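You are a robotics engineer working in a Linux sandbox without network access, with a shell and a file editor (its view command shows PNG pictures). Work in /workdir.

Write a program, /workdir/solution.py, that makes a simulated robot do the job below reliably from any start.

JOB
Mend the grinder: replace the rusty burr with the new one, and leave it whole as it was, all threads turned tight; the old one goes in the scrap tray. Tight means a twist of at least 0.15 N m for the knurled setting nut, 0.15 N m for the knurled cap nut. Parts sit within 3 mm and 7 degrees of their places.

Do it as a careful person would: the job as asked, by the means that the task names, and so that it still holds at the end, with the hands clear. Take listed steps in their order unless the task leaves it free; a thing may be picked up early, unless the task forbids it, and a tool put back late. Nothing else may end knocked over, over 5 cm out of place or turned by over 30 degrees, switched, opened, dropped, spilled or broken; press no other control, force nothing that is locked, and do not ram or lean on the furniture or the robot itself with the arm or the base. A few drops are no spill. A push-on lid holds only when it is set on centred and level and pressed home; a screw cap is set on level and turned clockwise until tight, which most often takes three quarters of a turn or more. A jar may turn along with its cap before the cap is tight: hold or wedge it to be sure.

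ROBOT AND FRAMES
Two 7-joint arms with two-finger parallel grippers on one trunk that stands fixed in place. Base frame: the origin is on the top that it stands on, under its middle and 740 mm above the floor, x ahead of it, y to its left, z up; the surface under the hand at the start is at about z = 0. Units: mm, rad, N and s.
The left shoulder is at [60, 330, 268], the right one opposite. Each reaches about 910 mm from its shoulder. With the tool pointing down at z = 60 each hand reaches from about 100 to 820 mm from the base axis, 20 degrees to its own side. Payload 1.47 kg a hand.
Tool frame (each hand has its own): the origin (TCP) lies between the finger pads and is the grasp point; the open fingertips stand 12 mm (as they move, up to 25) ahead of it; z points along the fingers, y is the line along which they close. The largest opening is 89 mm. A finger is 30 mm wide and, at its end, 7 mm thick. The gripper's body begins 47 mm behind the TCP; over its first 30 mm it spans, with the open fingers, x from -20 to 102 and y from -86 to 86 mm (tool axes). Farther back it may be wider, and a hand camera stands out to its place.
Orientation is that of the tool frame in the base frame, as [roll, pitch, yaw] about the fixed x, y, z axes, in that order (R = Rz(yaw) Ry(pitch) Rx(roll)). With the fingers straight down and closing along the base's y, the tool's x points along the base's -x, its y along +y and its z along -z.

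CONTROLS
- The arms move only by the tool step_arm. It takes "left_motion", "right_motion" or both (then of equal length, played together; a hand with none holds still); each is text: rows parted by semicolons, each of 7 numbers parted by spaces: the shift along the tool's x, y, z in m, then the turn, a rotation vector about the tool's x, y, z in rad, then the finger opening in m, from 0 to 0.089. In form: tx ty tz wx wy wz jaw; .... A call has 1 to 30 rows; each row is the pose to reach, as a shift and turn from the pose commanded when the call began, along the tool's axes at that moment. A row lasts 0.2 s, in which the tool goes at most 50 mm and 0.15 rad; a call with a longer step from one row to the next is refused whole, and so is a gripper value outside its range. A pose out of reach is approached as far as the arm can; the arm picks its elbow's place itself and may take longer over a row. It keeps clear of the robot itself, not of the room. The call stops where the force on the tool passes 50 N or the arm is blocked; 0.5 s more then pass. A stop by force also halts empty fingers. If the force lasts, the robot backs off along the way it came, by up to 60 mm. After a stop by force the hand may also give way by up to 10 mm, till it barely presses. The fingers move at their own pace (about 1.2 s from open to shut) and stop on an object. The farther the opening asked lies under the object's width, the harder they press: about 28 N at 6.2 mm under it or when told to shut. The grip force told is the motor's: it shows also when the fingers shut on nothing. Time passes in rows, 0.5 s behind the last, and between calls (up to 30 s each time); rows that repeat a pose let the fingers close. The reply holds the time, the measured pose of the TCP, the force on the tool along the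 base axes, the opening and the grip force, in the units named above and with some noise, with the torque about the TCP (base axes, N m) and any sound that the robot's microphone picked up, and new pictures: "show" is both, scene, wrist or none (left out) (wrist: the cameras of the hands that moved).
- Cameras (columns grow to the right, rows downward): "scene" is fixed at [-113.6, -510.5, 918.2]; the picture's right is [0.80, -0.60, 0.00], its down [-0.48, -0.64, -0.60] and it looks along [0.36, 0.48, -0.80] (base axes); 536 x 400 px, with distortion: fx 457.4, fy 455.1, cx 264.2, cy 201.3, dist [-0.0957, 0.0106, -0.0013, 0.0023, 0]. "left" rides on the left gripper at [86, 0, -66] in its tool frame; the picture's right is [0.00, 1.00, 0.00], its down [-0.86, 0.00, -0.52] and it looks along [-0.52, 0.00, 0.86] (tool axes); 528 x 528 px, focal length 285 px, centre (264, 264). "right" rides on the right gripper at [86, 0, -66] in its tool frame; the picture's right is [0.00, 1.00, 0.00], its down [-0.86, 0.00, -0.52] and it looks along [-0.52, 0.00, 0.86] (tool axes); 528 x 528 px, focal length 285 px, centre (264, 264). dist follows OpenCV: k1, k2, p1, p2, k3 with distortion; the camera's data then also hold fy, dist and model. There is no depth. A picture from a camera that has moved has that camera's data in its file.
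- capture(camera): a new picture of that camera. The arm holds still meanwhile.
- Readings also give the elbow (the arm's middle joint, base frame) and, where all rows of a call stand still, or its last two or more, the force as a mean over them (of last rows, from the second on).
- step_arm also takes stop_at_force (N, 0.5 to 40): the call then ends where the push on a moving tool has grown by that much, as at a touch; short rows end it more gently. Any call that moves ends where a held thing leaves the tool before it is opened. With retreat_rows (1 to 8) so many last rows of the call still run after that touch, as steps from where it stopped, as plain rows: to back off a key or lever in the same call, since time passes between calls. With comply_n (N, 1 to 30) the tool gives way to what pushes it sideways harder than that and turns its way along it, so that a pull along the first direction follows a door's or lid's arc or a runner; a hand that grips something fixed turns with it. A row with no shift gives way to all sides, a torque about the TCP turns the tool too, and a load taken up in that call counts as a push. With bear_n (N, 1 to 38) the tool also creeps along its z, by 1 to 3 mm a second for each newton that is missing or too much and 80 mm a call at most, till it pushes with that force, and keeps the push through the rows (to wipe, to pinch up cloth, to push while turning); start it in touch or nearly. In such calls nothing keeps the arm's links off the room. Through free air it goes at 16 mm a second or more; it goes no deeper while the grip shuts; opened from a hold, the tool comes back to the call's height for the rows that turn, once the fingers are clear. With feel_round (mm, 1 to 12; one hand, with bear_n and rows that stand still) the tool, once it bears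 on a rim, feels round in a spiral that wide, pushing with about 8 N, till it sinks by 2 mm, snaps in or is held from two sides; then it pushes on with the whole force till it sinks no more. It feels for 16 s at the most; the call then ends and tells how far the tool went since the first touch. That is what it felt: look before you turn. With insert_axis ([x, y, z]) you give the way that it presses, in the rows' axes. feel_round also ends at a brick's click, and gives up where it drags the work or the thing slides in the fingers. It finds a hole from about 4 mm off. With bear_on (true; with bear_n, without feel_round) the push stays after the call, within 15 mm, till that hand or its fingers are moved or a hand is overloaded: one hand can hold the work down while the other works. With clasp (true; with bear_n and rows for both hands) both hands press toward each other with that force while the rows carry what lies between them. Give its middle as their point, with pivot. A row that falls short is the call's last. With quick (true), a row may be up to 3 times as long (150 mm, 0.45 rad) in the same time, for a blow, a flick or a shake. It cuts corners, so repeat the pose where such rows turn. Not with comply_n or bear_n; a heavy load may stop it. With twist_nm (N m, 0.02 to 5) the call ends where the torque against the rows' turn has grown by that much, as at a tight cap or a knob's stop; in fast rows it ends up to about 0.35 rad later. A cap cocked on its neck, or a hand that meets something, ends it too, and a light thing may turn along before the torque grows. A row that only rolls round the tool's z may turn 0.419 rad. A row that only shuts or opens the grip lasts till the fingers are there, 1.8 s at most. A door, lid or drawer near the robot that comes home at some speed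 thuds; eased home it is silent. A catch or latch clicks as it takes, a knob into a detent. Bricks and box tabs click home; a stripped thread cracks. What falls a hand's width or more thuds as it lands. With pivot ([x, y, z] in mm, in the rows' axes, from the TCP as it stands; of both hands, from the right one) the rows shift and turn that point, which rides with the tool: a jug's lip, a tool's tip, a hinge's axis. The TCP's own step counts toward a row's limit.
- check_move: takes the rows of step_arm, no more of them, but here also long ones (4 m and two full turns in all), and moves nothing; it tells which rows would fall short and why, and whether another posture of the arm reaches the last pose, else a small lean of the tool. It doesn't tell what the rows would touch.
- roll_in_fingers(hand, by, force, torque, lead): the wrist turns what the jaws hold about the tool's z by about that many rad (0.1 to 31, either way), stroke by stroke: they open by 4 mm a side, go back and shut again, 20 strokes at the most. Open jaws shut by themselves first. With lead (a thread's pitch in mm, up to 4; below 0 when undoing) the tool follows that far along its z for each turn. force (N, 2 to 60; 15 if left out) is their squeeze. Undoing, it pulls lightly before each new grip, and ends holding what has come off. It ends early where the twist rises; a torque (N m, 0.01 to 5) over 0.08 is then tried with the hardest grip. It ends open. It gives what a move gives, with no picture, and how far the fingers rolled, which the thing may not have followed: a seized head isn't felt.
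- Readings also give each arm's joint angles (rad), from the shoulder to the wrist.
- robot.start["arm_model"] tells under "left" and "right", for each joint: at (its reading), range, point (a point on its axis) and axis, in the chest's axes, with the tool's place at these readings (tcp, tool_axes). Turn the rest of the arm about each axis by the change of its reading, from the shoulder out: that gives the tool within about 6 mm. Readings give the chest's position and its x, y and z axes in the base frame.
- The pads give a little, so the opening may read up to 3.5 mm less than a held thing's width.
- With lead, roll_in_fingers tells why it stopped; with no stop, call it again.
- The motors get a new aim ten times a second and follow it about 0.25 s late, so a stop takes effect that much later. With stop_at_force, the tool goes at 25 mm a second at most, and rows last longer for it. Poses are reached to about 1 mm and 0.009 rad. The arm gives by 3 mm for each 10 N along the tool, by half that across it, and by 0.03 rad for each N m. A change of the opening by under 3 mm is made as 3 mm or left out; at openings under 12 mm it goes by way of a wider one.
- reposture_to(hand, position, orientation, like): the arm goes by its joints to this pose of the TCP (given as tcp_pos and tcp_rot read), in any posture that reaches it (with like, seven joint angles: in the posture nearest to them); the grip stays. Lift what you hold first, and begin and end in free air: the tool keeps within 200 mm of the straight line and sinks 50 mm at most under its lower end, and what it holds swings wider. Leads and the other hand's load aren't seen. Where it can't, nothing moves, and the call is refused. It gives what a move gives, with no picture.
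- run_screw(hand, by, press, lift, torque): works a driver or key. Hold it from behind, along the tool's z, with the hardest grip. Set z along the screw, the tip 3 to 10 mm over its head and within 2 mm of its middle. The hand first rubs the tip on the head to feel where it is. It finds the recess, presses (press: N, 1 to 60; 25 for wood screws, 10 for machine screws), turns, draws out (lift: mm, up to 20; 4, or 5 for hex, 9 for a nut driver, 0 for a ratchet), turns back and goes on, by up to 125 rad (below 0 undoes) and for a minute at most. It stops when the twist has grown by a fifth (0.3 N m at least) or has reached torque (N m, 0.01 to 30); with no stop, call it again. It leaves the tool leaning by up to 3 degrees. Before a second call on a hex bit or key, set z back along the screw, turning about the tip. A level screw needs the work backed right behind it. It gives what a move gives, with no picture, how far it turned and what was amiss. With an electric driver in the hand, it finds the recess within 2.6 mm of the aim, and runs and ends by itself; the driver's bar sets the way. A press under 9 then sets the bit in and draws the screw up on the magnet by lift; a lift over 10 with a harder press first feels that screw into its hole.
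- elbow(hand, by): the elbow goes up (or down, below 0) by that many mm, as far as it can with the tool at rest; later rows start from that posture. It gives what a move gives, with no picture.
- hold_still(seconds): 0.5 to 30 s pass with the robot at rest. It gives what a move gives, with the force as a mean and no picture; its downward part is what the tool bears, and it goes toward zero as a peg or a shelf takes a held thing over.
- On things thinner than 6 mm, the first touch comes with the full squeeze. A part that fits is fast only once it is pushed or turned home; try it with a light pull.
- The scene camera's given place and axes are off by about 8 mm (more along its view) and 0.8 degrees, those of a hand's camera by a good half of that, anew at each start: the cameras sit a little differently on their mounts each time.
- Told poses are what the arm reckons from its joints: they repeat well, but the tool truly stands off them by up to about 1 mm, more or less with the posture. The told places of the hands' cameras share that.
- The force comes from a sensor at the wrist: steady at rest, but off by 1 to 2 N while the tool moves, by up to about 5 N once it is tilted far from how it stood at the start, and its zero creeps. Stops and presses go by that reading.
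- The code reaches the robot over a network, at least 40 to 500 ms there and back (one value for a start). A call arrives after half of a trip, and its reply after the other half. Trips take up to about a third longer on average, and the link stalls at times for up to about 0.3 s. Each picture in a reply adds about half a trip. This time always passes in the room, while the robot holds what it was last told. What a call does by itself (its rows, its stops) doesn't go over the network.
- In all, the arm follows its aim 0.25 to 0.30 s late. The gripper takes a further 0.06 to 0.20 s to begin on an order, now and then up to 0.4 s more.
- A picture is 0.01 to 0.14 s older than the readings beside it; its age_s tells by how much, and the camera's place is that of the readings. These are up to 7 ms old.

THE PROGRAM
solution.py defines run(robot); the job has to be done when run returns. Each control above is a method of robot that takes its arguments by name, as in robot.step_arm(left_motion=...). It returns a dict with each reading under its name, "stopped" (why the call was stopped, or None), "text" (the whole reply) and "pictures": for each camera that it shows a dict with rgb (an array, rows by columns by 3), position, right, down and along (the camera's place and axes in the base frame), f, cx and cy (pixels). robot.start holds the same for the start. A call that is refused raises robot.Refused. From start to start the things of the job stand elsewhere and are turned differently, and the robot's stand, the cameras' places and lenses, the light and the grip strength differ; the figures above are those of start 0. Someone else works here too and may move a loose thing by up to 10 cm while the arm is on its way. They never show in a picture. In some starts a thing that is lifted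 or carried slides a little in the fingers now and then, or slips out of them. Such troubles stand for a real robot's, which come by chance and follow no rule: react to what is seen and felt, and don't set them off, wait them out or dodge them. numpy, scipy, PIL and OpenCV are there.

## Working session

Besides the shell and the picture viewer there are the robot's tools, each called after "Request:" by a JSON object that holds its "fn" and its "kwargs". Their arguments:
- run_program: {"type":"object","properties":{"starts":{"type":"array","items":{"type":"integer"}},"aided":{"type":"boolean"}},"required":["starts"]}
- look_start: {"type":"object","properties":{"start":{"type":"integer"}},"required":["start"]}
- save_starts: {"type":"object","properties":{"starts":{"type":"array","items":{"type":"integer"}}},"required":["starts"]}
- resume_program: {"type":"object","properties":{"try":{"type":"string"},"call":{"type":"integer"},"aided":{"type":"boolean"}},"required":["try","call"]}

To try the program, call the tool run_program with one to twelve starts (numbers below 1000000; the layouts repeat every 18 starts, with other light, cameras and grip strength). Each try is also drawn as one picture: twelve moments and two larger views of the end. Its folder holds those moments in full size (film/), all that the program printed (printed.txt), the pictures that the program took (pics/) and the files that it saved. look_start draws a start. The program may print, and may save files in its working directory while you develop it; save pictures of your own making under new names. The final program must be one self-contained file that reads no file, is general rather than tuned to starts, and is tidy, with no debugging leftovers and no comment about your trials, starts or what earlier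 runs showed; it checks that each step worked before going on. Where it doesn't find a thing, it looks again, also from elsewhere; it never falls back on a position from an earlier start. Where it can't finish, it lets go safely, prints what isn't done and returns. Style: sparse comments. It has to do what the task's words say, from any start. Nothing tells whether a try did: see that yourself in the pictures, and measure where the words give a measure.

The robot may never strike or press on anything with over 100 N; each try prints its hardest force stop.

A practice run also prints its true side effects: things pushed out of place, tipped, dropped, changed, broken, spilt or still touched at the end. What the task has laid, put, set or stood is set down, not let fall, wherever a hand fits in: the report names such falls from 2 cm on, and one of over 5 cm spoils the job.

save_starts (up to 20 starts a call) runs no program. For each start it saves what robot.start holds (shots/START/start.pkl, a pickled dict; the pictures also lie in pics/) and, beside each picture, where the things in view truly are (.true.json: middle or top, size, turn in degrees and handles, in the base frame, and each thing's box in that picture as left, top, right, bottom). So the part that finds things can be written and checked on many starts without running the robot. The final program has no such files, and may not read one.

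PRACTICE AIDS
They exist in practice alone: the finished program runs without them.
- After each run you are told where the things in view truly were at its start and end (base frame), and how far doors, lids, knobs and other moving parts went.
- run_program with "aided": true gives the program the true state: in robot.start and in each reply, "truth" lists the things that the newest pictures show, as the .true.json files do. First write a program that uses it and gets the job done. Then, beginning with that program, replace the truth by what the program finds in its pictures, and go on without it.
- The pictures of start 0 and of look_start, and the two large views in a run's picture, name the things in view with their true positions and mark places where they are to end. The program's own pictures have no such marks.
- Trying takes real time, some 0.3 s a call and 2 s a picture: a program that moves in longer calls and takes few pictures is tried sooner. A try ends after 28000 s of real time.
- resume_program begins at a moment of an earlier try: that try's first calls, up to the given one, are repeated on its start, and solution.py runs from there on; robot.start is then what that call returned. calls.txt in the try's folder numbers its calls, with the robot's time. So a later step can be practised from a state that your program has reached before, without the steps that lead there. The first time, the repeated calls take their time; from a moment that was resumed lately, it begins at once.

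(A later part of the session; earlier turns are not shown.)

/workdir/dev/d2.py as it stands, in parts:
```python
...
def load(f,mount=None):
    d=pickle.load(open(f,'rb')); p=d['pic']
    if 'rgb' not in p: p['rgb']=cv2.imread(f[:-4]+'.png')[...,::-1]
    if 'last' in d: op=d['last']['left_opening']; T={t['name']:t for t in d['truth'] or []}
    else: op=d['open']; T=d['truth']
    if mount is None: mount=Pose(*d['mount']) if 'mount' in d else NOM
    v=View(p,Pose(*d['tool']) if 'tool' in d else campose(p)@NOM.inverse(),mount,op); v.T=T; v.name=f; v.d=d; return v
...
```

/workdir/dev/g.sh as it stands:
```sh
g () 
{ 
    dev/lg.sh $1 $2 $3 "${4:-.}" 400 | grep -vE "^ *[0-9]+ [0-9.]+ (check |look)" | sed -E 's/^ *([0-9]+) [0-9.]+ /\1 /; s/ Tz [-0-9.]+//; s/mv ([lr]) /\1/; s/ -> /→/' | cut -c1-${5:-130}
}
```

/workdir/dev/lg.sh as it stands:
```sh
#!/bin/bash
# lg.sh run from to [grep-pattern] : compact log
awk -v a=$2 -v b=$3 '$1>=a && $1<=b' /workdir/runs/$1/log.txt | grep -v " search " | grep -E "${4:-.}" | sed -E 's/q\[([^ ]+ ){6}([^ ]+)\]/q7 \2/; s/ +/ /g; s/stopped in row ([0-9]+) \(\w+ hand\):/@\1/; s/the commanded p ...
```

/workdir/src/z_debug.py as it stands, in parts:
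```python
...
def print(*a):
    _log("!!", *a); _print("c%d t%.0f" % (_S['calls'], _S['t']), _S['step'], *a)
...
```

Request:
{"fn": "run_program", "kwargs": {"starts": [26,27,28,29,30,31,32,33,34,35,36,37]}}

```text
start 26: the program ran to its end; ended at 1046 s after 511 calls; force stops 0; side effects: none; picture: runs/021_start26/film.png
truly, at the start (base frame, mm): hand grinder middle [194.0, -77.0, 91.0], turned -84.0 degrees; new burr middle [215.0, -428.0, 23.0], turned -90.0 degrees; brass hopper middle [194.0, -77.0, 114.0], turned -84.0 degrees; grinder crank middle [198.0, -114.0, 175.0], turned -84.0 degrees; knurled setting nut middle [194.0, -77.0, 152.0], turned -84.0 degrees; knurled cap nut middle [194.0, -77.0, 180.0], turned -84.0 degrees; rusty burr middle [194.0, -77.0, 97.0], turned -84.0 degrees; mill scrap top [207.0, 147.0, 4.0], turned -98.0 degrees; leaflet middle [495.0, -147.0, 133.0], turned -92.0 degrees; hand grinder drawer middle [177.0, -79.0, 28.0], slid to 0.0 (shut 0.0, open 60.0)
truly, at the end (base frame, mm): hand grinder middle [194.0, -77.0, 91.0], turned -84.0 degrees; new burr middle [195.0, -77.0, 97.0], turned -37.0 degrees; brass hopper middle [194.0, -78.0, 114.0], turned -84.0 degrees; grinder crank middle [198.0, -114.0, 175.0], turned -85.0 degrees; knurled setting nut middle [194.0, -77.0, 152.0], turned -175.0 degrees; knurled cap nut middle [194.0, -77.0, 180.0], turned -37.0 degrees; rusty burr middle [214.0, 142.0, 21.0], turned -35.0 degrees; mill scrap top [207.0, 147.0, 4.0], turned -98.0 degrees; spares mat middle [215.0, -428.0, 3.0], turned -90.0 degrees; checked napkin middle [448.0, -504.0, 22.0], its own corners [[537.0, -446.0, 1.0], [475.0, -555.0, 1.0], [469.0, -580.0, 1.0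], [341.0, -385.0, 1.0]], 26% lying open
truly, parts that move: hand grinder drawer slides from 0 (shut) to 60 (open) mm: 0 at the start, 0 to 0 on the way, 0 at the end
c270 t544 put_on spacer sleeve the spacer sleeve has left the left hand
end t1046 calls 511

start 27: the program ran to its end; ended at 1035 s after 471 calls; force stops 0; side effects: none; picture: runs/021_start27/film.png
truly, at the start (base frame, mm): hand grinder middle [215.0, 86.0, 91.0], turned -161.0 degrees; new burr middle [265.0, -178.0, 23.0], turned -90.0 degrees; spacer sleeve middle [215.0, 86.0, 122.0], turned -161.0 degrees; brass hopper middle [215.0, 86.0, 114.0], turned -161.0 degrees; grinder crank middle [180.0, 73.0, 175.0], turned -161.0 degrees; knurled setting nut middle [215.0, 86.0, 152.0], turned -161.0 degrees; knurled cap nut middle [215.0, 86.0, 180.0], turned -161.0 degrees; rusty burr middle [215.0, 86.0, 97.0], turned -161.0 degrees; mill scrap top [264.0, 429.0, 4.0], turned -91.0 degrees; leaflet middle [520.0, 109.0, 133.0], turned -95.0 degrees; scrap tray middle [264.0, 429.0, 15.0], turned -91.0 degrees; yellow t-shirt middle [513.0, 491.0, 32.0], its own corners (two of the hem, then the upper outer ends) [[434.0, 487.0, 1.0], [506.0, 495.0, 1.0], [562.0, 393.0, 1.0], [459.0, 568.0, 1.0]], the middle of its top edge [597.0, 469.0, 5.0], 21% lying open; hand grinder drawer middle [210.0, 102.0, 28.0], slid to 0.0 (shut 0.0, open 60.0); spares mat middle [265.0, -178.0, 3.0], turned -90.0 degrees
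truly, at the end (base frame, mm): hand grinder middle [215.0, 86.0, 91.0], turned -161.0 degrees; new burr middle [214.0, 86.0, 97.0], turned -8.0 degrees; spacer sleeve middle [215.0, 85.0, 122.0], turned -135.0 degrees; brass hopper middle [214.0, 85.0, 114.0], turned -161.0 degrees; grinder crank middle [181.0, 73.0, 175.0], turned -161.0 degrees; knurled setting nut middle [215.0, 86.0, 152.0], turned -18.0 degrees; knurled cap nut middle [215.0, 86.0, 180.0], turned -48.0 degrees; rusty burr middle [267.0, 427.0, 21.0], turned -121.0 degrees; mill scrap top [264.0, 429.0, 4.0], turned -91.0 degrees; scrap tray middle [264.0, 429.0, 15.0], turned -91.0 degrees; yellow t-shirt middle [513.0, 491.0, 32.0], its own corners (two of the hem, then the upper outer ends) [[434.0, 487.0, 1.0], [506.0, 495.0, 1.0], [562.0, 393.0, 1.0], [459.0, 568.0, 1.0]], the middle of its top edge [597.0, 469.0, 5.0], 21% lying open
truly, parts that move: hand grinder drawer slides from 0 (shut) to 60 (open) mm: 0 at the start, 0 to 0 on the way, 0 at the end
end t1034 calls 471

start 28: the program ran to its end; ended at 1541 s after 643 calls; force stops 0; side effects: none; picture: runs/021_start28/film.png
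truly, at the start (base frame, mm): hand grinder middle [356.0, 129.0, 91.0], turned -93.0 degrees; new burr middle [315.0, -228.0, 23.0], turned -90.0 degrees; spacer sleeve middle [356.0, 129.0, 122.0], turned -93.0 degrees; brass hopper middle [356.0, 129.0, 114.0], turned -93.0 degrees; grinder crank middle [354.0, 91.0, 175.0], turned -93.0 degrees; knurled setting nut middle [356.0, 129.0, 152.0], turned -93.0 degrees; knurled cap nut middle [356.0, 129.0, 180.0], turned -93.0 degrees; rusty burr middle [356.0, 129.0, 97.0], turned -93.0 degrees; mill scrap top [315.0, 352.0, 4.0], turned -90.0 degrees; yellow t-shirt middle [563.0, 441.0, 32.0], its own corners (two of the hem, then the upper outer ends) [[484.0, 437.0, 1.0], [556.0, 445.0, 1.0], [612.0, 343.0, 1.0], [509.0, 518.0, 1.0]], the middle of its top edge [647.0, 419.0, 5.0], 21% lying open; hand grinder drawer middle [339.0, 130.0, 28.0], slid to 0.0 (shut 0.0, open 60.0); scrap tray middle [315.0, 352.0, 15.0], turned -90.0 degrees; leaflet middle [580.0, 52.0, 133.0], turned -86.0 degrees; spares mat middle [315.0, -228.0, 3.0], turned -90.0 degrees
truly, at the end (base frame, mm): hand grinder middle [356.0, 129.0, 91.0], turned -93.0 degrees; new burr middle [356.0, 129.0, 97.0], turned 3.0 degrees; spacer sleeve middle [357.0, 129.0, 122.0], turned -132.0 degrees; brass hopper middle [357.0, 129.0, 114.0], turned -93.0 degrees; grinder crank middle [355.0, 92.0, 175.0], turned -92.0 degrees; knurled setting nut middle [356.0, 129.0, 152.0], turned -177.0 degrees; knurled cap nut middle [356.0, 129.0, 180.0], turned -123.0 degrees; rusty burr middle [318.0, 351.0, 21.0], turned -63.0 degrees; mill scrap top [315.0, 352.0, 4.0], turned -90.0 degrees; scrap tray middle [315.0, 352.0, 15.0], turned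 -90.0 degrees
truly, parts that move: hand grinder drawer slides from 0 (shut) to 60 (open) mm: 0 at the start, 0 to 0 on the way, 0 at the end
c158 t400 take_off hopper the hopper has left the left hand
c257 t644 put_on new burr the new burr has left the left hand
c289 t714 put_on spacer sleeve the fingers did not close on the spacer sleeve
c442 t1079 put_on cap nut the cap nut did not sit well in the fingers
c467 t1134 put_on cap nut the cap nut did not sit well in the fingers
c492 t1189 put_on cap nut the cap nut did not sit well in the fingers
c513 t1238 put_on cap nut the cap nut has left the left hand
end t1541 calls 643

start 29: the program ran to its end; ended at 1021 s after 418 calls; force stops 0; side effects: none; picture: runs/021_start29/film.png
truly, at the start (base frame, mm): hand grinder middle [159.0, 29.0, 91.0], turned -59.0 degrees; new burr middle [265.0, -228.0, 23.0], turned -90.0 degrees; brass hopper middle [159.0, 29.0, 114.0], turned -59.0 degrees; grinder crank middle [178.0, -4.0, 175.0], turned -59.0 degrees; knurled setting nut middle [159.0, 29.0, 152.0], turned -59.0 degrees; knurled cap nut middle [159.0, 29.0, 180.0], turned -59.0 degrees; rusty burr middle [159.0, 29.0, 97.0], turned -59.0 degrees; mill scrap top [236.0, 322.0, 4.0], turned -73.0 degrees; leaflet middle [524.0, 38.0, 133.0], turned -89.0 degrees; scrap tray middle [236.0, 322.0, 15.0], turned -73.0 degrees; yellow t-shirt middle [513.0, 441.0, 32.0], its own corners (two of the hem, then the upper outer ends) [[434.0, 437.0, 1.0], [506.0, 445.0, 1.0], [562.0, 343.0, 1.0], [459.0, 518.0, 1.0]], the middle of its top edge [597.0, 419.0, 5.0], 21% lying open
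truly, at the end (base frame, mm): hand grinder middle [159.0, 29.0, 91.0], turned -60.0 degrees; new burr middle [159.0, 28.0, 97.0], turned -35.0 degrees; spacer sleeve middle [159.0, 28.0, 122.0], turned -64.0 degrees; brass hopper middle [158.0, 29.0, 114.0], turned -60.0 degrees; grinder crank middle [178.0, -2.0, 175.0], turned -58.0 degrees; knurled setting nut middle [159.0, 29.0, 152.0], turned 151.0 degrees; knurled cap nut middle [159.0, 29.0, 180.0], turned 140.0 degrees; rusty burr middle [238.0, 322.0, 21.0], turned 53.0 degrees; mill scrap top [236.0, 322.0, 4.0], turned -73.0 degrees; scrap tray middle [236.0, 322.0, 15.0], turned -73.0 degrees; yellow t-shirt middle [513.0, 441.0, 32.0], its own corners (two of the hem, then the upper outer ends) [[434.0, 437.0, 1.0], [506.0, 445.0, 1.0], [562.0, 343.0, 1.0], [459.0, 518.0, 1.0]], the middle of its top edge [597.0, 419.0, 5.0], 21% lying open
truly, parts that move: hand grinder drawer slides from 0 (shut) to 60 (open) mm: 0 at the start, 0 to 0 on the way, 0 at the end
end t1021 calls 418

start 30: the program ran to its end; ended at 1090 s after 468 calls; force stops 0; side effects: none; picture: runs/021_start30/film.png
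truly, at the start (base frame, mm): hand grinder middle [204.0, 31.0, 91.0], turned -103.0 degrees; new burr middle [265.0, -278.0, 23.0], turned -90.0 degrees; spacer sleeve middle [204.0, 31.0, 122.0], turned -103.0 degrees; brass hopper middle [204.0, 31.0, 114.0], turned -103.0 degrees; grinder crank middle [195.0, -5.0, 175.0], turned -103.0 degrees; knurled setting nut middle [204.0, 31.0, 152.0], turned -103.0 degrees; knurled cap nut middle [204.0, 31.0, 180.0], turned -103.0 degrees; rusty burr middle [204.0, 31.0, 97.0], turned -103.0 degrees; mill scrap top [257.0, 296.0, 4.0], turned -95.0 degrees; leaflet middle [531.0, 8.0, 133.0], turned -86.0 degrees; hand grinder drawer middle [187.0, 35.0, 28.0], slid to 0.0 (shut 0.0, open 60.0); scrap tray middle [257.0, 296.0, 15.0], turned -95.0 degrees; yellow t-shirt middle [513.0, 391.0, 32.0], its own corners (two of the hem, then the upper outer ends) [[434.0, 387.0, 1.0], [506.0, 395.0, 1.0], [562.0, 293.0, 1.0], [459.0, 468.0, 1.0]], the middle of its top edge [597.0, 369.0, 5.0], 21% lying open
truly, at the end (base frame, mm): hand grinder middle [204.0, 31.0, 91.0], turned -103.0 degrees; new burr middle [205.0, 31.0, 97.0], turned 134.0 degrees; spacer sleeve middle [204.0, 32.0, 122.0], turned -58.0 degrees; brass hopper middle [204.0, 31.0, 114.0], turned -103.0 degrees; grinder crank middle [195.0, -4.0, 175.0], turned -104.0 degrees; knurled setting nut middle [204.0, 31.0, 152.0], turned 137.0 degrees; knurled cap nut middle [204.0, 31.0, 180.0], turned 121.0 degrees; rusty burr middle [257.0, 297.0, 21.0], turned -20.0 degrees; mill scrap top [257.0, 296.0, 4.0], turned -95.0 degrees; scrap tray middle [257.0, 296.0, 15.0], turned -95.0 degrees; yellow t-shirt middle [513.0, 391.0, 32.0], its own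 corners (two of the hem, then the upper outer ends) [[434.0, 387.0, 1.0], [506.0, 395.0, 1.0], [562.0, 293.0, 1.0], [459.0, 468.0, 1.0]], the middle of its top edge [597.0, 369.0, 5.0], 21% lying open; spares mat middle [265.0, -278.0, 3.0], turned -90.0 degrees
truly, parts that move: hand grinder drawer slides from 0 (shut) to 60 (open) mm: 0 at the start, 0 to 0 on the way, 0 at the end
c247 t572 put_on spacer sleeve the fingers did not close on the spacer sleeve
end t1089 calls 468

start 31: the program ran to its end; ended at 1296 s after 580 calls; force stops 0; side effects: none; picture: runs/021_start31/film.png
truly, at the start (base frame, mm): hand grinder middle [177.0, 126.0, 91.0], turned -34.0 degrees; new burr middle [215.0, -178.0, 23.0], turned -90.0 degrees; spacer sleeve middle [177.0, 126.0, 122.0], turned -34.0 degrees; brass hopper middle [177.0, 126.0, 114.0], turned -34.0 degrees; grinder crank middle [208.0, 105.0, 175.0], turned -34.0 degrees; knurled setting nut middle [177.0, 126.0, 152.0], turned -34.0 degrees; knurled cap nut middle [177.0, 126.0, 180.0], turned -34.0 degrees; rusty burr middle [177.0, 126.0, 97.0], turned -34.0 degrees; mill scrap top [210.0, 431.0, 4.0], turned -87.0 degrees; leaflet middle [471.0, 110.0, 133.0], turned -80.0 degrees; hand grinder drawer middle [168.0, 112.0, 28.0], slid to 0.0 (shut 0.0, open 60.0); spares mat middle [215.0, -178.0, 3.0], turned -90.0 degrees; scrap tray middle [210.0, 431.0, 15.0], turned -87.0 degrees; yellow t-shirt middle [463.0, 491.0, 32.0], its own corners (two of the hem, then the upper outer ends) [[384.0, 487.0, 1.0], [456.0, 495.0, 1.0], [512.0, 393.0, 1.0], [409.0, 568.0, 1.0]], the middle of its top edge [547.0, 469.0, 5.0], 21% lying open; checked napkin middle [448.0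, -254.0, 22.0], its own corners [[537.0, -197.0, 1.0], [475.0, -305.0, 1.0], [469.0, -330.0, 1.0], [341.0, -135.0, 1.0]], 26% lying open
truly, at the end (base frame, mm): hand grinder middle [177.0, 126.0, 91.0], turned -34.0 degrees; new burr middle [177.0, 126.0, 97.0], turned -65.0 degrees; spacer sleeve middle [178.0, 125.0, 122.0], turned -111.0 degrees; brass hopper middle [177.0, 126.0, 114.0], turned -34.0 degrees; grinder crank middle [208.0, 106.0, 175.0], turned -33.0 degrees; knurled setting nut middle [177.0, 126.0, 152.0], turned 41.0 degrees; knurled cap nut middle [177.0, 126.0, 180.0], turned 7.0 degrees; rusty burr middle [219.0, 423.0, 21.0], turned -6.0 degrees; mill scrap top [210.0, 431.0, 4.0], turned -87.0 degrees; scrap tray middle [210.0, 431.0, 15.0], turned -87.0 degrees; yellow t-shirt middle [463.0, 491.0, 32.0], its own corners (two of the hem, then the upper outer ends) [[384.0, 487.0, 1.0], [456.0, 495.0, 1.0], [512.0, 393.0, 1.0], [409.0, 568.0, 1.0]], the middle of its top edge [547.0, 469.0, 5.0], 21% lying open
truly, parts that move: hand grinder drawer slides from 0 (shut) to 60 (open) mm: 0 at the start, 0 to 0 on the way, 0 at the end
c13 t49  the left arm stopped in row 8 (left hand): the arm was blocked (hand on something outside); the commanded pose is now the measured one
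c243 t550 put_on new burr the new burr has left the left hand
c302 t671 put_on spacer sleeve the spacer sleeve did not sit well in the fingers
c353 t750 put_on spacer sleeve the spacer sleeve did not go over the shaft
c462 t995 put_on crank the crank has left the left hand
end t1296 calls 580

start 32: the program ran to its end; ended at 1066 s after 446 calls; force stops 0; side effects: none; picture: runs/021_start32/film.png
truly, at the start (base frame, mm): hand grinder middle [243.0, -185.0, 91.0], turned -117.0 degrees; new burr middle [315.0, -428.0, 23.0], turned -90.0 degrees; spacer sleeve middle [243.0, -185.0, 122.0], turned -117.0 degrees; brass hopper middle [243.0, -185.0, 114.0], turned -117.0 degrees; grinder crank middle [226.0, -218.0, 175.0], turned -117.0 degrees; knurled setting nut middle [243.0, -185.0, 152.0], turned -117.0 degrees; knurled cap nut middle [243.0, -185.0, 180.0], turned -117.0 degrees; rusty burr middle [243.0, -185.0, 97.0], turned -117.0 degrees; mill scrap top [309.0, 140.0, 4.0], turned -86.0 degrees; spares mat middle [315.0, -428.0, 3.0], turned -90.0 degrees; checked napkin middle [548.0, -504.0, 22.0], its own corners [[636.0, -447.0, 1.0], [575.0, -555.0, 1.0], [569.0, -580.0, 1.0], [441.0, -385.0, 1.0]], 26% lying open; hand grinder drawer middle [228.0, -177.0, 28.0], slid to -0.0 (shut 0.0, open 60.0); leaflet middle [571.0, -116.0, 133.0], turned -96.0 degrees; scrap tray middle [309.0, 140.0, 15.0], turned -86.0 degrees
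truly, at the end (base frame, mm): hand grinder middle [244.0, -184.0, 91.0], turned -117.0 degrees; new burr middle [245.0, -183.0, 97.0], turned 17.0 degrees; spacer sleeve middle [245.0, -183.0, 122.0], turned -135.0 degrees; brass hopper middle [245.0, -183.0, 114.0], turned -120.0 degrees; grinder crank middle [229.0, -217.0, 175.0], turned -116.0 degrees; knurled setting nut middle [244.0, -184.0, 152.0], turned -110.0 degrees; knurled cap nut middle [244.0, -184.0, 180.0], turned -112.0 degrees; rusty burr middle [308.0, 141.0, 21.0], turned 14.0 degrees; mill scrap top [309.0, 140.0, 4.0], turned -86.0 degrees; spares mat middle [315.0, -428.0, 3.0], turned -90.0 degrees
truly, parts that move: hand grinder drawer slides from 0 (shut) to 60 (open) mm: -0 at the start, -0 to -0 on the way, 0 at the end
end t1066 calls 446

start 33: the program ran to its end; ended at 1087 s after 530 calls; force stops 0; side effects: none; picture: runs/021_start33/film.png
truly, at the start (base frame, mm): hand grinder middle [191.0, -144.0, 91.0], turned -160.0 degrees; new burr middle [265.0, -378.0, 23.0], turned -90.0 degrees; brass hopper middle [191.0, -144.0, 114.0], turned -160.0 degrees; grinder crank middle [156.0, -157.0, 175.0], turned -160.0 degrees; knurled setting nut middle [191.0, -144.0, 152.0], turned -160.0 degrees; knurled cap nut middle [191.0, -144.0, 180.0], turned -160.0 degrees; rusty burr middle [191.0, -144.0, 97.0], turned -160.0 degrees; mill scrap top [236.0, 175.0, 4.0], turned -76.0 degrees; leaflet middle [526.0, -62.0, 133.0], turned -82.0 degrees; spares mat middle [265.0, -378.0, 3.0], turned -90.0 degrees; checked napkin middle [498.0, -454.0, 22.0], its own corners [[587.0, -396.0, 1.0], [525.0, -505.0, 1.0], [519.0, -530.0, 1.0], [391.0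, -335.0, 1.0]], 26% lying open; hand grinder drawer middle [186.0, -128.0, 28.0], slid to -0.0 (shut 0.0, open 60.0); scrap tray middle [236.0, 175.0, 15.0], turned -76.0 degrees
truly, at the end (base frame, mm): hand grinder middle [191.0, -144.0, 91.0], turned -160.0 degrees; new burr middle [192.0, -144.0, 97.0], turned 60.0 degrees; spacer sleeve middle [192.0, -145.0, 122.0], turned -159.0 degrees; brass hopper middle [191.0, -144.0, 114.0], turned -160.0 degrees; grinder crank middle [157.0, -156.0, 175.0], turned -161.0 degrees; knurled setting nut middle [191.0, -144.0, 152.0], turned -25.0 degrees; knurled cap nut middle [191.0, -144.0, 180.0], turned -113.0 degrees; rusty burr middle [244.0, 175.0, 21.0], turned -110.0 degrees; mill scrap top [236.0, 175.0, 4.0], turned -76.0 degrees; spares mat middle [265.0, -378.0, 3.0], turned -90.0 degrees; checked napkin middle [498.0, -454.0, 22.0], its own corners [[587.0, -396.0, 1.0], [525.0, -505.0, 1.0], [519.0, -530.0, 1.0], [391.0, -335.0, 1.0]], 26% lying open
truly, parts that move: hand grinder drawer slides from 0 (shut) to 60 (open) mm: -0 at the start, -0 to -0 on the way, 0 at the end
c313 t638 put_on setting nut the setting nut has left the left hand
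end t1087 calls 530

start 34: the program ran to its end; ended at 455 s after 201 calls; force stops 0; side effects: none; picture: runs/021_start34/film.png
truly, at the start (base frame, mm): hand grinder middle [225.0, -205.0, 91.0], turned -65.0 degrees; new burr middle [265.0, -378.0, 23.0], turned -90.0 degrees; spacer sleeve middle [225.0, -205.0, 122.0], turned -65.0 degrees; brass hopper middle [225.0, -205.0, 114.0], turned -65.0 degrees; grinder crank middle [241.0, -239.0, 175.0], turned -65.0 degrees; knurled setting nut middle [225.0, -205.0, 152.0], turned -65.0 degrees; knurled cap nut middle [225.0, -205.0, 180.0], turned -65.0 degrees; rusty burr middle [225.0, -205.0, 97.0], turned -65.0 degrees; mill scrap top [245.0, 178.0, 4.0], turned -105.0 degrees; checked napkin middle [498.0, -454.0, 22.0], its own corners [[587.0, -396.0, 1.0], [525.0, -505.0, 1.0], [519.0, -530.0, 1.0], [391.0, -335.0, 1.0]], 26% lying open; leaflet middle [521.0, -92.0, 133.0], turned -90.0 degrees; spares mat middle [265.0, -378.0, 3.0], turned -90.0 degrees; hand grinder drawer middle [210.0, -212.0, 28.0], slid to 0.0 (shut 0.0, open 60.0)
truly, at the end (base frame, mm): hand grinder middle [225.0, -205.0, 91.0], turned -65.0 degrees; new burr middle [265.0, -378.0, 23.0], turned -90.0 degrees; spacer sleeve middle [350.0, 40.0, 8.0], turned -137.0 degrees; brass hopper middle [350.0, -140.0, 34.0], turned -58.0 degrees; grinder crank middle [302.0, -38.0, 18.0], turned -30.0 degrees; knurled setting nut middle [170.0, 21.0, 6.0], turned 152.0 degrees; knurled cap nut middle [131.0, -79.0, 10.0], turned 118.0 degrees; rusty burr middle [225.0, -206.0, 97.0], turned -63.0 degrees; hand grinder drawer middle [210.0, -212.0, 28.0], slid to 0.0 (shut 0.0, open 60.0);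 spares mat middle [265.0, -378.0, 3.0], turned -90.0 degrees; leaflet middle [521.0, -92.0, 133.0], turned -90.0 degrees; checked napkin middle [498.0, -454.0, 22.0], its own corners [[587.0, -396.0, 1.0], [525.0, -505.0, 1.0], [519.0, -530.0, 1.0], [391.0, -335.0, 1.0]], 26% lying open; scrap tray middle [245.0, 178.0, 15.0], turned -105.0 degrees
truly, parts that move: hand grinder drawer slides from 0 (shut) to 60 (open) mm: 0 at the start, 0 to 0 on the way, 0 at the end
c185 t437 take_off rusty burr the left arm fell short
c187 t440 take_off rusty burr the left arm fell short
c189 t443 take_off rusty burr the left arm fell short
c190 t444 take_off rusty burr the left arm fell short
c191 t445 take_off rusty burr the left arm fell short
c192 t446 take_off rusty burr the left arm fell short
c193 t447 take_off rusty burr the left arm fell short
c194 t448 take_off rusty burr the left arm fell short
c195 t449 take_off rusty burr the left arm fell short
c196 t450 take_off rusty burr the left arm fell short
c197 t451 take_off rusty burr the left arm fell short
c198 t452 take_off rusty burr the left arm fell short
c198 t452 take_off rusty burr Not done: take off the rusty burr, put on the new burr, put on the spacer sleeve, put on the hopper, put on the setting nut, put on the crank, put on the cap nut, line up the crank, tighten the cap nut
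c199 t453 take_off rusty burr the left arm fell short
c200 t454 take_off rusty burr the left arm fell short
c201 t455 take_off rusty burr the left arm fell short
end t455 calls 201

start 35: the program ran to its end; ended at 1052 s after 463 calls; force stops 0; side effects: none; picture: runs/021_start35/film.png
truly, at the start (base frame, mm): hand grinder middle [256.0, -217.0, 91.0], turned -17.0 degrees; new burr middle [215.0, -428.0, 23.0], turned -90.0 degrees; spacer sleeve middle [256.0, -217.0, 122.0], turned -17.0 degrees; brass hopper middle [256.0, -217.0, 114.0], turned -17.0 degrees; grinder crank middle [291.0, -228.0, 175.0], turned -17.0 degrees; knurled setting nut middle [256.0, -217.0, 152.0], turned -17.0 degrees; knurled cap nut middle [256.0, -217.0, 180.0], turned -17.0 degrees; rusty burr middle [256.0, -217.0, 97.0], turned -17.0 degrees; mill scrap top [199.0, 133.0, 4.0], turned -106.0 degrees; checked napkin middle [448.0, -504.0, 22.0], its own corners [[536.0, -447.0, 1.0], [475.0, -555.0, 1.0], [469.0, -580.0, 1.0], [341.0, -385.0, 1.0]], 26% lying open; leaflet middle [490.0, -109.0, 133.0], turned -95.0 degrees; spares mat middle [215.0, -428.0, 3.0], turned -90.0 degrees; hand grinder drawer middle [251.0, -233.0, 28.0], slid to 0.0 (shut 0.0, open 60.0)
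truly, at the end (base frame, mm): hand grinder middle [256.0, -217.0, 91.0], turned -17.0 degrees; new burr middle [256.0, -218.0, 97.0], turned -35.0 degrees; spacer sleeve middle [255.0, -217.0, 122.0], turned 141.0 degrees; brass hopper middle [256.0, -218.0, 114.0], turned -17.0 degrees; grinder crank middle [291.0, -227.0, 175.0], turned -16.0 degrees; knurled setting nut middle [256.0, -217.0, 152.0], turned -107.0 degrees; knurled cap nut middle [256.0, -217.0, 180.0], turned -82.0 degrees; rusty burr middle [199.0, 134.0, 21.0], turned 160.0 degrees; mill scrap top [199.0, 133.0, 4.0], turned -106.0 degrees; spares mat middle [215.0, -428.0, 3.0], turned -90.0 degrees; checked napkin middle [448.0, -504.0, 22.0], its own corners [[536.0, -447.0, 1.0], [475.0, -555.0, 1.0], [469.0, -580.0, 1.0], [341.0, -385.0, 1.0]], 26% lying open
truly, parts that move: hand grinder drawer slides from 0 (shut) to 60 (open) mm: 0 at the start, 0 to 0 on the way, 0 at the end
end t1052 calls 463

start 36: the program ran to its end; ended at 1066 s after 458 calls; force stops 0; side effects: none; picture: runs/021_start36/film.png
truly, at the start (base frame, mm): hand grinder middle [170.0, -125.0, 91.0], turned -117.0 degrees; new burr middle [265.0, -378.0, 23.0], turned -90.0 degrees; brass hopper middle [170.0, -125.0, 114.0], turned -117.0 degrees; grinder crank middle [153.0, -159.0, 175.0], turned -117.0 degrees; knurled setting nut middle [170.0, -125.0, 152.0], turned -117.0 degrees; knurled cap nut middle [170.0, -125.0, 180.0], turned -117.0 degrees; rusty burr middle [170.0, -125.0, 97.0], turned -117.0 degrees; mill scrap top [263.0, 219.0, 4.0], turned -103.0 degrees; leaflet middle [542.0, -86.0, 133.0], turned -92.0 degrees; checked napkin middle [498.0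, -454.0, 22.0], its own corners [[587.0, -396.0, 1.0], [525.0, -505.0, 1.0], [519.0, -530.0, 1.0], [391.0, -335.0, 1.0]], 26% lying open; leaflet middle [559.0, 152.0, 753.0], turned -90.0 degrees; spares mat middle [265.0, -378.0, 3.0], turned -90.0 degrees; hand grinder drawer middle [155.0, -118.0, 28.0], slid to 0.0 (shut 0.0, open 60.0); scrap tray middle [263.0, 219.0, 15.0], turned -103.0 degrees
truly, at the end (base frame, mm): hand grinder middle [170.0, -126.0, 91.0], turned -117.0 degrees; new burr middle [171.0, -125.0, 97.0], turned 14.0 degrees; spacer sleeve middle [171.0, -126.0, 122.0], turned 159.0 degrees; brass hopper middle [171.0, -126.0, 114.0], turned -117.0 degrees; grinder crank middle [155.0, -159.0, 175.0], turned -115.0 degrees; knurled setting nut middle [170.0, -126.0, 152.0], turned -55.0 degrees; knurled cap nut middle [170.0, -126.0, 180.0], turned -57.0 degrees; rusty burr middle [265.0, 218.0, 21.0], turned -11.0 degrees; mill scrap top [263.0, 219.0, 4.0], turned -103.0 degrees; spares mat middle [265.0, -378.0, 3.0], turned -90.0 degrees; checked napkin middle [498.0, -454.0, 22.0], its own corners [[587.0, -396.0, 1.0], [525.0, -505.0, 1.0], [519.0, -530.0, 1.0], [391.0, -335.0, 1.0]], 26% lying open
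truly, parts that move: hand grinder drawer slides from 0 (shut) to 60 (open) mm: 0 at the start, 0 to 0 on the way, 0 at the end
end t1066 calls 458

start 37: the program ran to its end; ended at 1194 s after 448 calls; force stops 0; side effects: none; picture: runs/021_start37/film.png
truly, at the start (base frame, mm): hand grinder middle [305.0, 129.0, 91.0], turned -125.0 degrees; new burr middle [315.0, -178.0, 23.0], turned -90.0 degrees; spacer sleeve middle [305.0, 129.0, 122.0], turned -125.0 degrees; brass hopper middle [305.0, 129.0, 114.0], turned -125.0 degrees; grinder crank middle [284.0, 98.0, 175.0], turned -125.0 degrees; knurled setting nut middle [305.0, 129.0, 152.0], turned -125.0 degrees; knurled cap nut middle [305.0, 129.0, 180.0], turned -125.0 degrees; rusty burr middle [305.0, 129.0, 97.0], turned -125.0 degrees; mill scrap top [306.0, 397.0, 4.0], turned -97.0 degrees; scrap tray middle [306.0, 397.0, 15.0], turned -97.0 degrees; yellow t-shirt middle [563.0, 491.0, 32.0], its own corners (two of the hem, then the upper outer ends) [[484.0, 487.0, 1.0], [556.0, 495.0, 1.0], [612.0, 393.0, 1.0], [508.0, 568.0, 1.0]], the middle of its top edge [647.0, 469.0, 5.0], 21% lying open; leaflet middle [591.0, 112.0, 133.0], turned -94.0 degrees; hand grinder drawer middle [292.0, 138.0, 28.0], slid to 0.0 (shut 0.0, open 60.0); leaflet middle [609.0, 352.0, 753.0], turned -90.0 degrees
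truly, at the end (base frame, mm): hand grinder middle [305.0, 129.0, 91.0], turned -125.0 degrees; new burr middle [304.0, 128.0, 97.0], turned -21.0 degrees; brass hopper middle [304.0, 128.0, 114.0], turned -125.0 degrees; grinder crank middle [285.0, 98.0, 175.0], turned -124.0 degrees; knurled setting nut middle [305.0, 129.0, 152.0], turned 63.0 degrees; knurled cap nut middle [305.0, 129.0, 180.0], turned 61.0 degrees; rusty burr middle [308.0, 395.0, 21.0], turned 1.0 degrees; mill scrap top [306.0, 397.0, 4.0], turned -97.0 degrees; scrap tray middle [306.0, 397.0, 15.0], turned -97.0 degrees
truly, parts that move: hand grinder drawer slides from 0 (shut) to 60 (open) mm: 0 at the start, 0 to 0 on the way, 0 at the end
end t1194 calls 448
```

```bash
cd /workdir; source dev/g.sh; g 021_start34 172 189 . 230; echo; g 021_start31 1 18 . 230
```

```text
172 l9 [-0. -0. 18.] 0.00→[349.7,39.9,28.4] q7 -1.48 F [-1.1 0.4 0.4] o 18.8 @7 touch
173 l3 [0. 0. 0.] 0.00→[349.6,39.9,28.3] q7 -1.48 F [-1. 0.5 0.1] o 36.8 
174 l2 [0. 0. -48.] 0.00→[349.6,39.8,76] q7 -1.49 F [-1.3 0.4 -0.2] o 36.8 
175 spot spacer sleeve True [349.6 40. 0. ] y0.0 t0.0 
176 elbow left [0.689,0.068,0.096,2.456,-0.007,0.618,-1.492] 
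176 == take_off rusty burr
176 == lift_off rusty burr
177 roomiest left n21 [214.8 -209.5 125. ] tw -1.5 lean 0.4
177 best_grip left rusty burr tw -1.5 lean 0.44 crowd 176
178 l13 [277.2 -60.7 -160.5] 0.48→[214.2,-209.1,237] q7 -1.08 F [-0.7 0.7 0. ] o 42.0 
179 l2 [2. -0.1 4.4] 0.00→[214.1,-209.1,232.6] q7 -1.09 F [-1. 0.7 0.2] o 42.0 
180 check_grinder [223.3 -205.4 -0. ] y24.4 t0.0 
180 on_grinder rusty burr 81.0 
181 l4 [1.2 0.6 -0.6] -0.00→[213.3,-209,232.7] q7 -1.08 F [-0.7 0.5 0. ] o 34.0 
182 l20 [41.5 -0.1 88.2] 0.00→[213.1,-209.1,134.9] q7 -0.98 F [-1.2 0.5 0.1] o 34.0 
183 l3 [4.2 -0. 8.8] 0.00→[213.3,-209.2,125] q7 -0.96 F [-0.9 -0.1 0.1] o 34.0 
184 l3 [0. 0. 0.] 0.00→[213.2,-209.2,125.1] q7 -0.96 F [-0.8 0.3 0.4] o 20.8 
185 l20 [-41.5 0.1 -87.8] 0.00→[213,-209,158.3] q7 -1.00 F [-1.1 0.3 -1.3] o 20.8 
185 !! the left arm fell short
185 == back_off 
186 l3 [0. 0. 0.] 0.00→[213.1,-209,158] q7 -1.00 F [-0.9 0.4 -0.4] o 39.2 
187 l16 [-34. -0. -70.8] 0.00→[213.1,-209,158] q7 -1.00 F [-0.8 0.2 -0.2] o 39.2 
187 !! the left arm fell short
187 == back_off 
188 l3 [0. 0. 0.] 0.00→[213.1,-209,158] q7 -1.00 F [-0.9 0.4 -0.2] o 49.2 
189 l16 [-34.1 0.1 -71.1] 0.00→[213.1,-209,158] q7 -1.00 F [-1. 0.4 -0.2] o 49.2 
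189 !! the left arm fell short
189 == back_off 

1 r1 [0. 0. 0.] 0.00→[319.1,24.9,344.9] q7 -2.21 F [0. 0. 0.] o 88.8 
2 r8 [0. 0. 0.] 3.14→[318.8,25,344.7] q7 0.91 F [0.5 0.3 0.1] o 88.8 
3 r9 [11.2 254.8 -5. ] -0.00→[330.6,-230.3,349.7] q7 0.42 F [0.1 0.3 -0.1] o 88.8 
4 l1 [0. 0. 0.] 0.00→[293.4,357.9,416.7] q7 2.56 F [0. -0. -0.] o 88.8 
5 l8 [0. 0. 0.] 3.14→[293.3,357.5,416.6] q7 0.00 F [-0.3 -0.1 -0.9] o 88.8 
6 l6 [36.7 127.7 66.8] -0.00→[329.7,230.2,349.6] q7 0.26 F [-0.2 -0.8 -0.3] o 88.8 
9 l5 [-50. 80. -0.] 0.00→[280,149.8,349.8] q7 0.46 F [0.1 0.1 -0.5] o 88.8 
10 r5 [-50.1 -80.1 0. ] -0.00→[280.3,-149.9,349.7] q7 0.64 F [-0.1 -0.1 0. ] o 88.8 
13 l8 [100.1 -180. -0.1] 0.00→[351.9,282.4,350.1] q7 0.12 F [0.2 -0.1 -0.2] o 88.8 @8 the arm was blocked (hand on something outside); 
13 !! the left arm @8 the arm was blocked (hand on something outside); 
13 == back_off 
14 l1 [0. 0. 0.] 0.00→[352,282.5,350.1] q7 0.13 F [0.1 -0.2 -0.4] o 88.8 
15 r5 [49.9 80. -0.1] -0.00→[330.3,-230.7,349.8] q7 0.43 F [-0.1 0. 0.2] o 88.8 
16 l4 [-20.7 52.9 0.1] -0.02→[330.2,230.3,349.3] q7 0.26 F [-0.3 0.1 -0.3] o 88.8 
```

```bash
cd /workdir && grep -E "^ *(178|183|185|187) " runs/021_start34/log.txt | cut -c1-250; grep -E "^ *(6|7|8|9|1[0-9]|2[0-2]) " runs/021_start31/log.txt | grep -v " mv r"| cut -c1-200; python3 - <<'EOF'
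import pickle
s=pickle.load(open('shots/0/start.pkl','rb')); print(s['arm_model']['left']['range'])
EOF
ls runs/021_start31/ runs/021_start31/film | head -20 | tr '\n' ' '
```

```text
 178  423.3    mv l 13 [ 277.2  -60.7 -160.5] 0.48 -> [214.2, -209.1, 237.0] q[1.10 0.41 0.45 1.54 -0.60 1.42 -1.08] F [-0.7  0.7  0. ] Tz -0.03 o 42.0 
 183  432.9    mv l 3 [ 4.2 -0.   8.8] 0.00 -> [213.3, -209.2, 125.0] q[1.14 0.53 0.38 1.69 -0.66 1.19 -0.96] F [-0.9 -0.1  0.1] Tz -0.01 o 34.0 
 185  437.3    mv l 20 [-41.5   0.1 -87.8] 0.00 -> [213.0, -209.0, 158.3] q[1.14 0.48 0.39 1.66 -0.64 1.26 -1.00] F [-1.1  0.3 -1.3] Tz -0.03 o 20.8 
 185  437.3 !! the left arm fell short
 185  437.3 == back_off 
 187  440.1    mv l 16 [-34.   -0.  -70.8] 0.00 -> [213.1, -209.0, 158.0] q[1.14 0.48 0.39 1.66 -0.64 1.26 -1.00] F [-0.8  0.2 -0.2] Tz -0.02 o 39.2 
 187  440.1 !! the left arm fell short
 187  440.1 == back_off 
   6   10.9    mv l 6 [ 36.7 127.7  66.8] -0.00 -> [329.7, 230.2, 349.6] q[0.16 -0.65 0.13 2.26 0.08 1.53 0.26] F [-0.2 -0.8 -0.3] Tz 0.0 o 88.8 
   7   10.9 look 001_l [329.7 230.2 349.6]
   7   10.9 search r260 0.51 [177.9 127.5  -2.4] y55.4 t0.0
   8   10.9 look 002_r [ 330.6 -230.3  349.7]
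   8   10.9 search r260 0.60 [179.8 113.9   0.2] y55.8 t0.0
   9   30.9    mv l 5 [-50.  80.  -0.] 0.00 -> [280.0, 149.8, 349.8] q[0.23 -0.70 0.30 2.26 0.19 1.56 0.46] F [ 0.1  0.1 -0.5] Tz 0.01 o 88.8 
  11   32.6 look 003_l [280.  149.8 349.8]
  11   32.6 search r260 0.56 [177.8 125.1  -2.6] y56.5 t0.0
  12   32.6 look 004_r [ 280.3 -149.9  349.7]
  12   32.6 search r260 0.52 [178.3 115.6  -1.6] y55.9 t0.0
  13   48.6    mv l 8 [ 100.1 -180.    -0.1] 0.00 -> [351.9, 282.4, 350.1] q[0.13 -0.61 0.02 2.24 0.01 1.52 0.12] F [ 0.2 -0.1 -0.2] Tz 0.01 o 88.8 stopped in row 8 (left hand): the arm was blocked (h
  13   48.6 !! the left arm stopped in row 8 (left hand): the arm was blocked (hand on something outside); the commanded pose is now the measured one
  13   48.6 == back_off 
  14   49.5    mv l 1 [0. 0. 0.] 0.00 -> [352.0, 282.5, 350.1] q[0.13 -0.61 0.02 2.24 0.01 1.52 0.13] F [ 0.1 -0.2 -0.4] Tz 0.02 o 88.8 
  16   52.8    mv l 4 [-20.7  52.9   0.1] -0.02 -> [330.2, 230.3, 349.3] q[0.16 -0.65 0.13 2.25 0.08 1.53 0.26] F [-0.3  0.1 -0.3] Tz 0.01 o 88.8 
  17   52.8 look 005_l [330.2 230.3 349.3]
  17   52.8 search r260 0.51 [177.9 127.1  -2.3] y55.7 t0.0
  18   52.8 look 006_r [ 330.3 -230.7  349.8]
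  18   52.8 search r260 0.59 [180.  113.5   0.3] y55.7 t0.0
  19   67.4 elbow right [0.51, -0.646, -0.105, 2.255, -0.063, 1.532, 0.428] 
  21   71.4 reposture_to right [0.901, -1.091, -0.627, 2.037, -0.609, 2.019, 0.284] 
  22   74.2    mv l 10 [-106.3   92.3   50. ] 0.87 -> [224.3, 137.1, 299.8] q[0.53 -0.82 0.23 2.48 0.17 1.47 -0.20] F [-0.5  0.  -0.4] Tz 0.01 o 88.8 
[[-3.05433, 3.05433], [-2.02458, 2.05949], [-3.05433, 3.05433], [-0.05236, 3.15905], [-3.05433, 3.05433], [-1.65806, 3.10669], [-3.05433, 3.05433]]
runs/021_start31/: 001_l.pkl 001_l.png 002_r.pkl 002_r.png 003_l.pkl 003_l.png 004_r.pkl 004_r.png 005_l.pkl 005_l.png 006_r.pkl 006_r.png 007_l.pkl 007_l.png 008_l.pkl 008_l.png 009_l.pkl 009_l.png 010_l.pkl 
```

View /workdir/runs/021_start31/film.png

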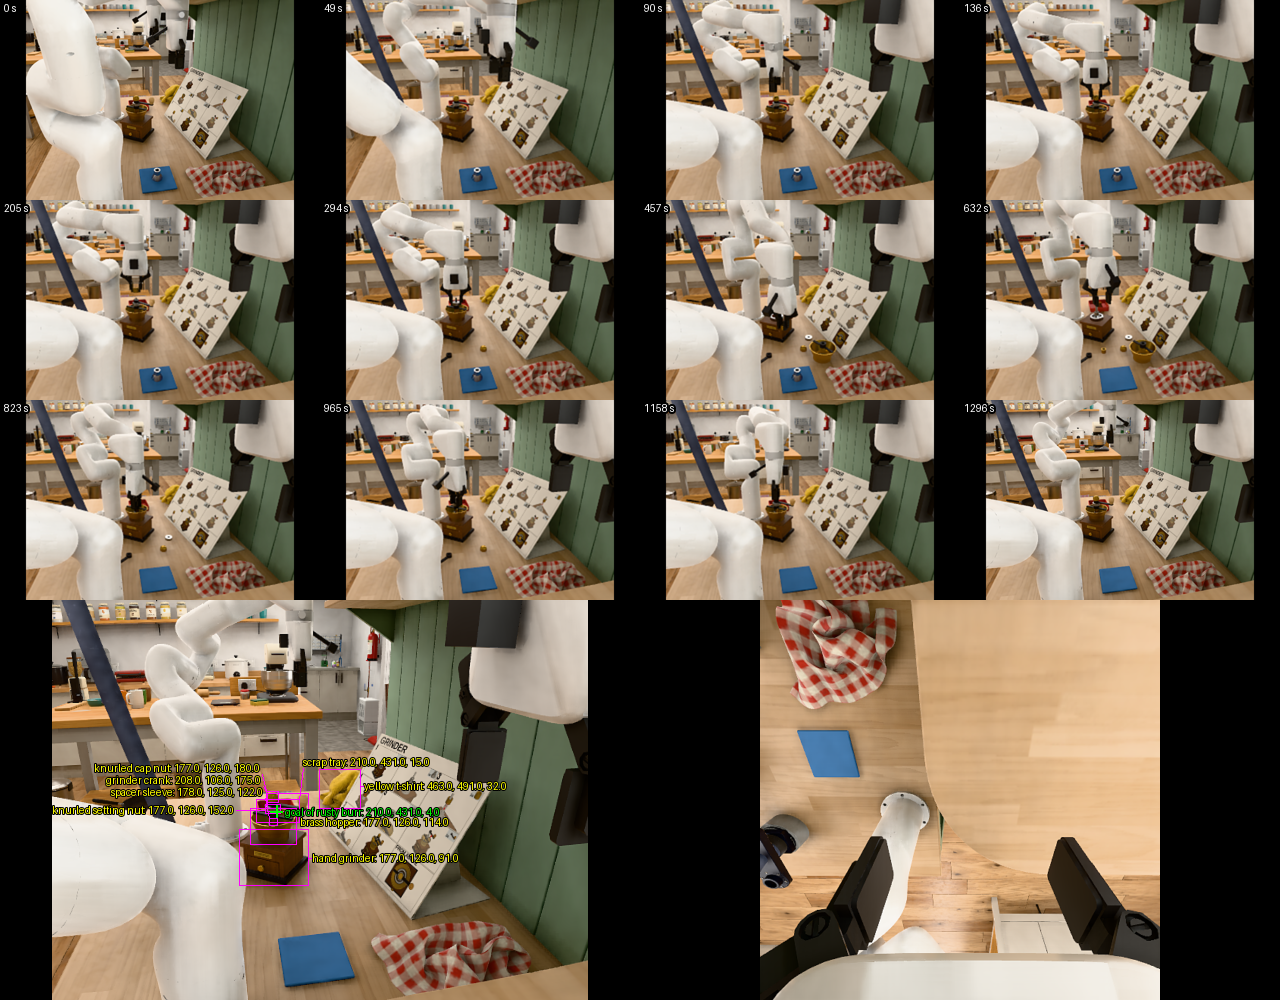

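```bash
cd /workdir && python3 - <<'EOF'
import cv2,numpy as np,glob
ims=[cv2.imread(f'runs/021_start31/{n}.png') for n in ['001_l','002_r']]
fs=sorted(glob.glob('runs/021_start31/film/*')); print(fs[:3])
a=cv2.imread(fs[1]); a=cv2.resize(a,(int(a.shape[1]*528/a.shape[0]),528))
cv2.imwrite('v/a.png',np.hstack([a]+ims))
EOF
grep -l "something outside" runs/*/log.txt | tr '\n' ' '
```

```text
['runs/021_start31/film/00_0s.png', 'runs/021_start31/film/01_49s.png', 'runs/021_start31/film/02_90s.png']
runs/021_start31/log.txt 
```

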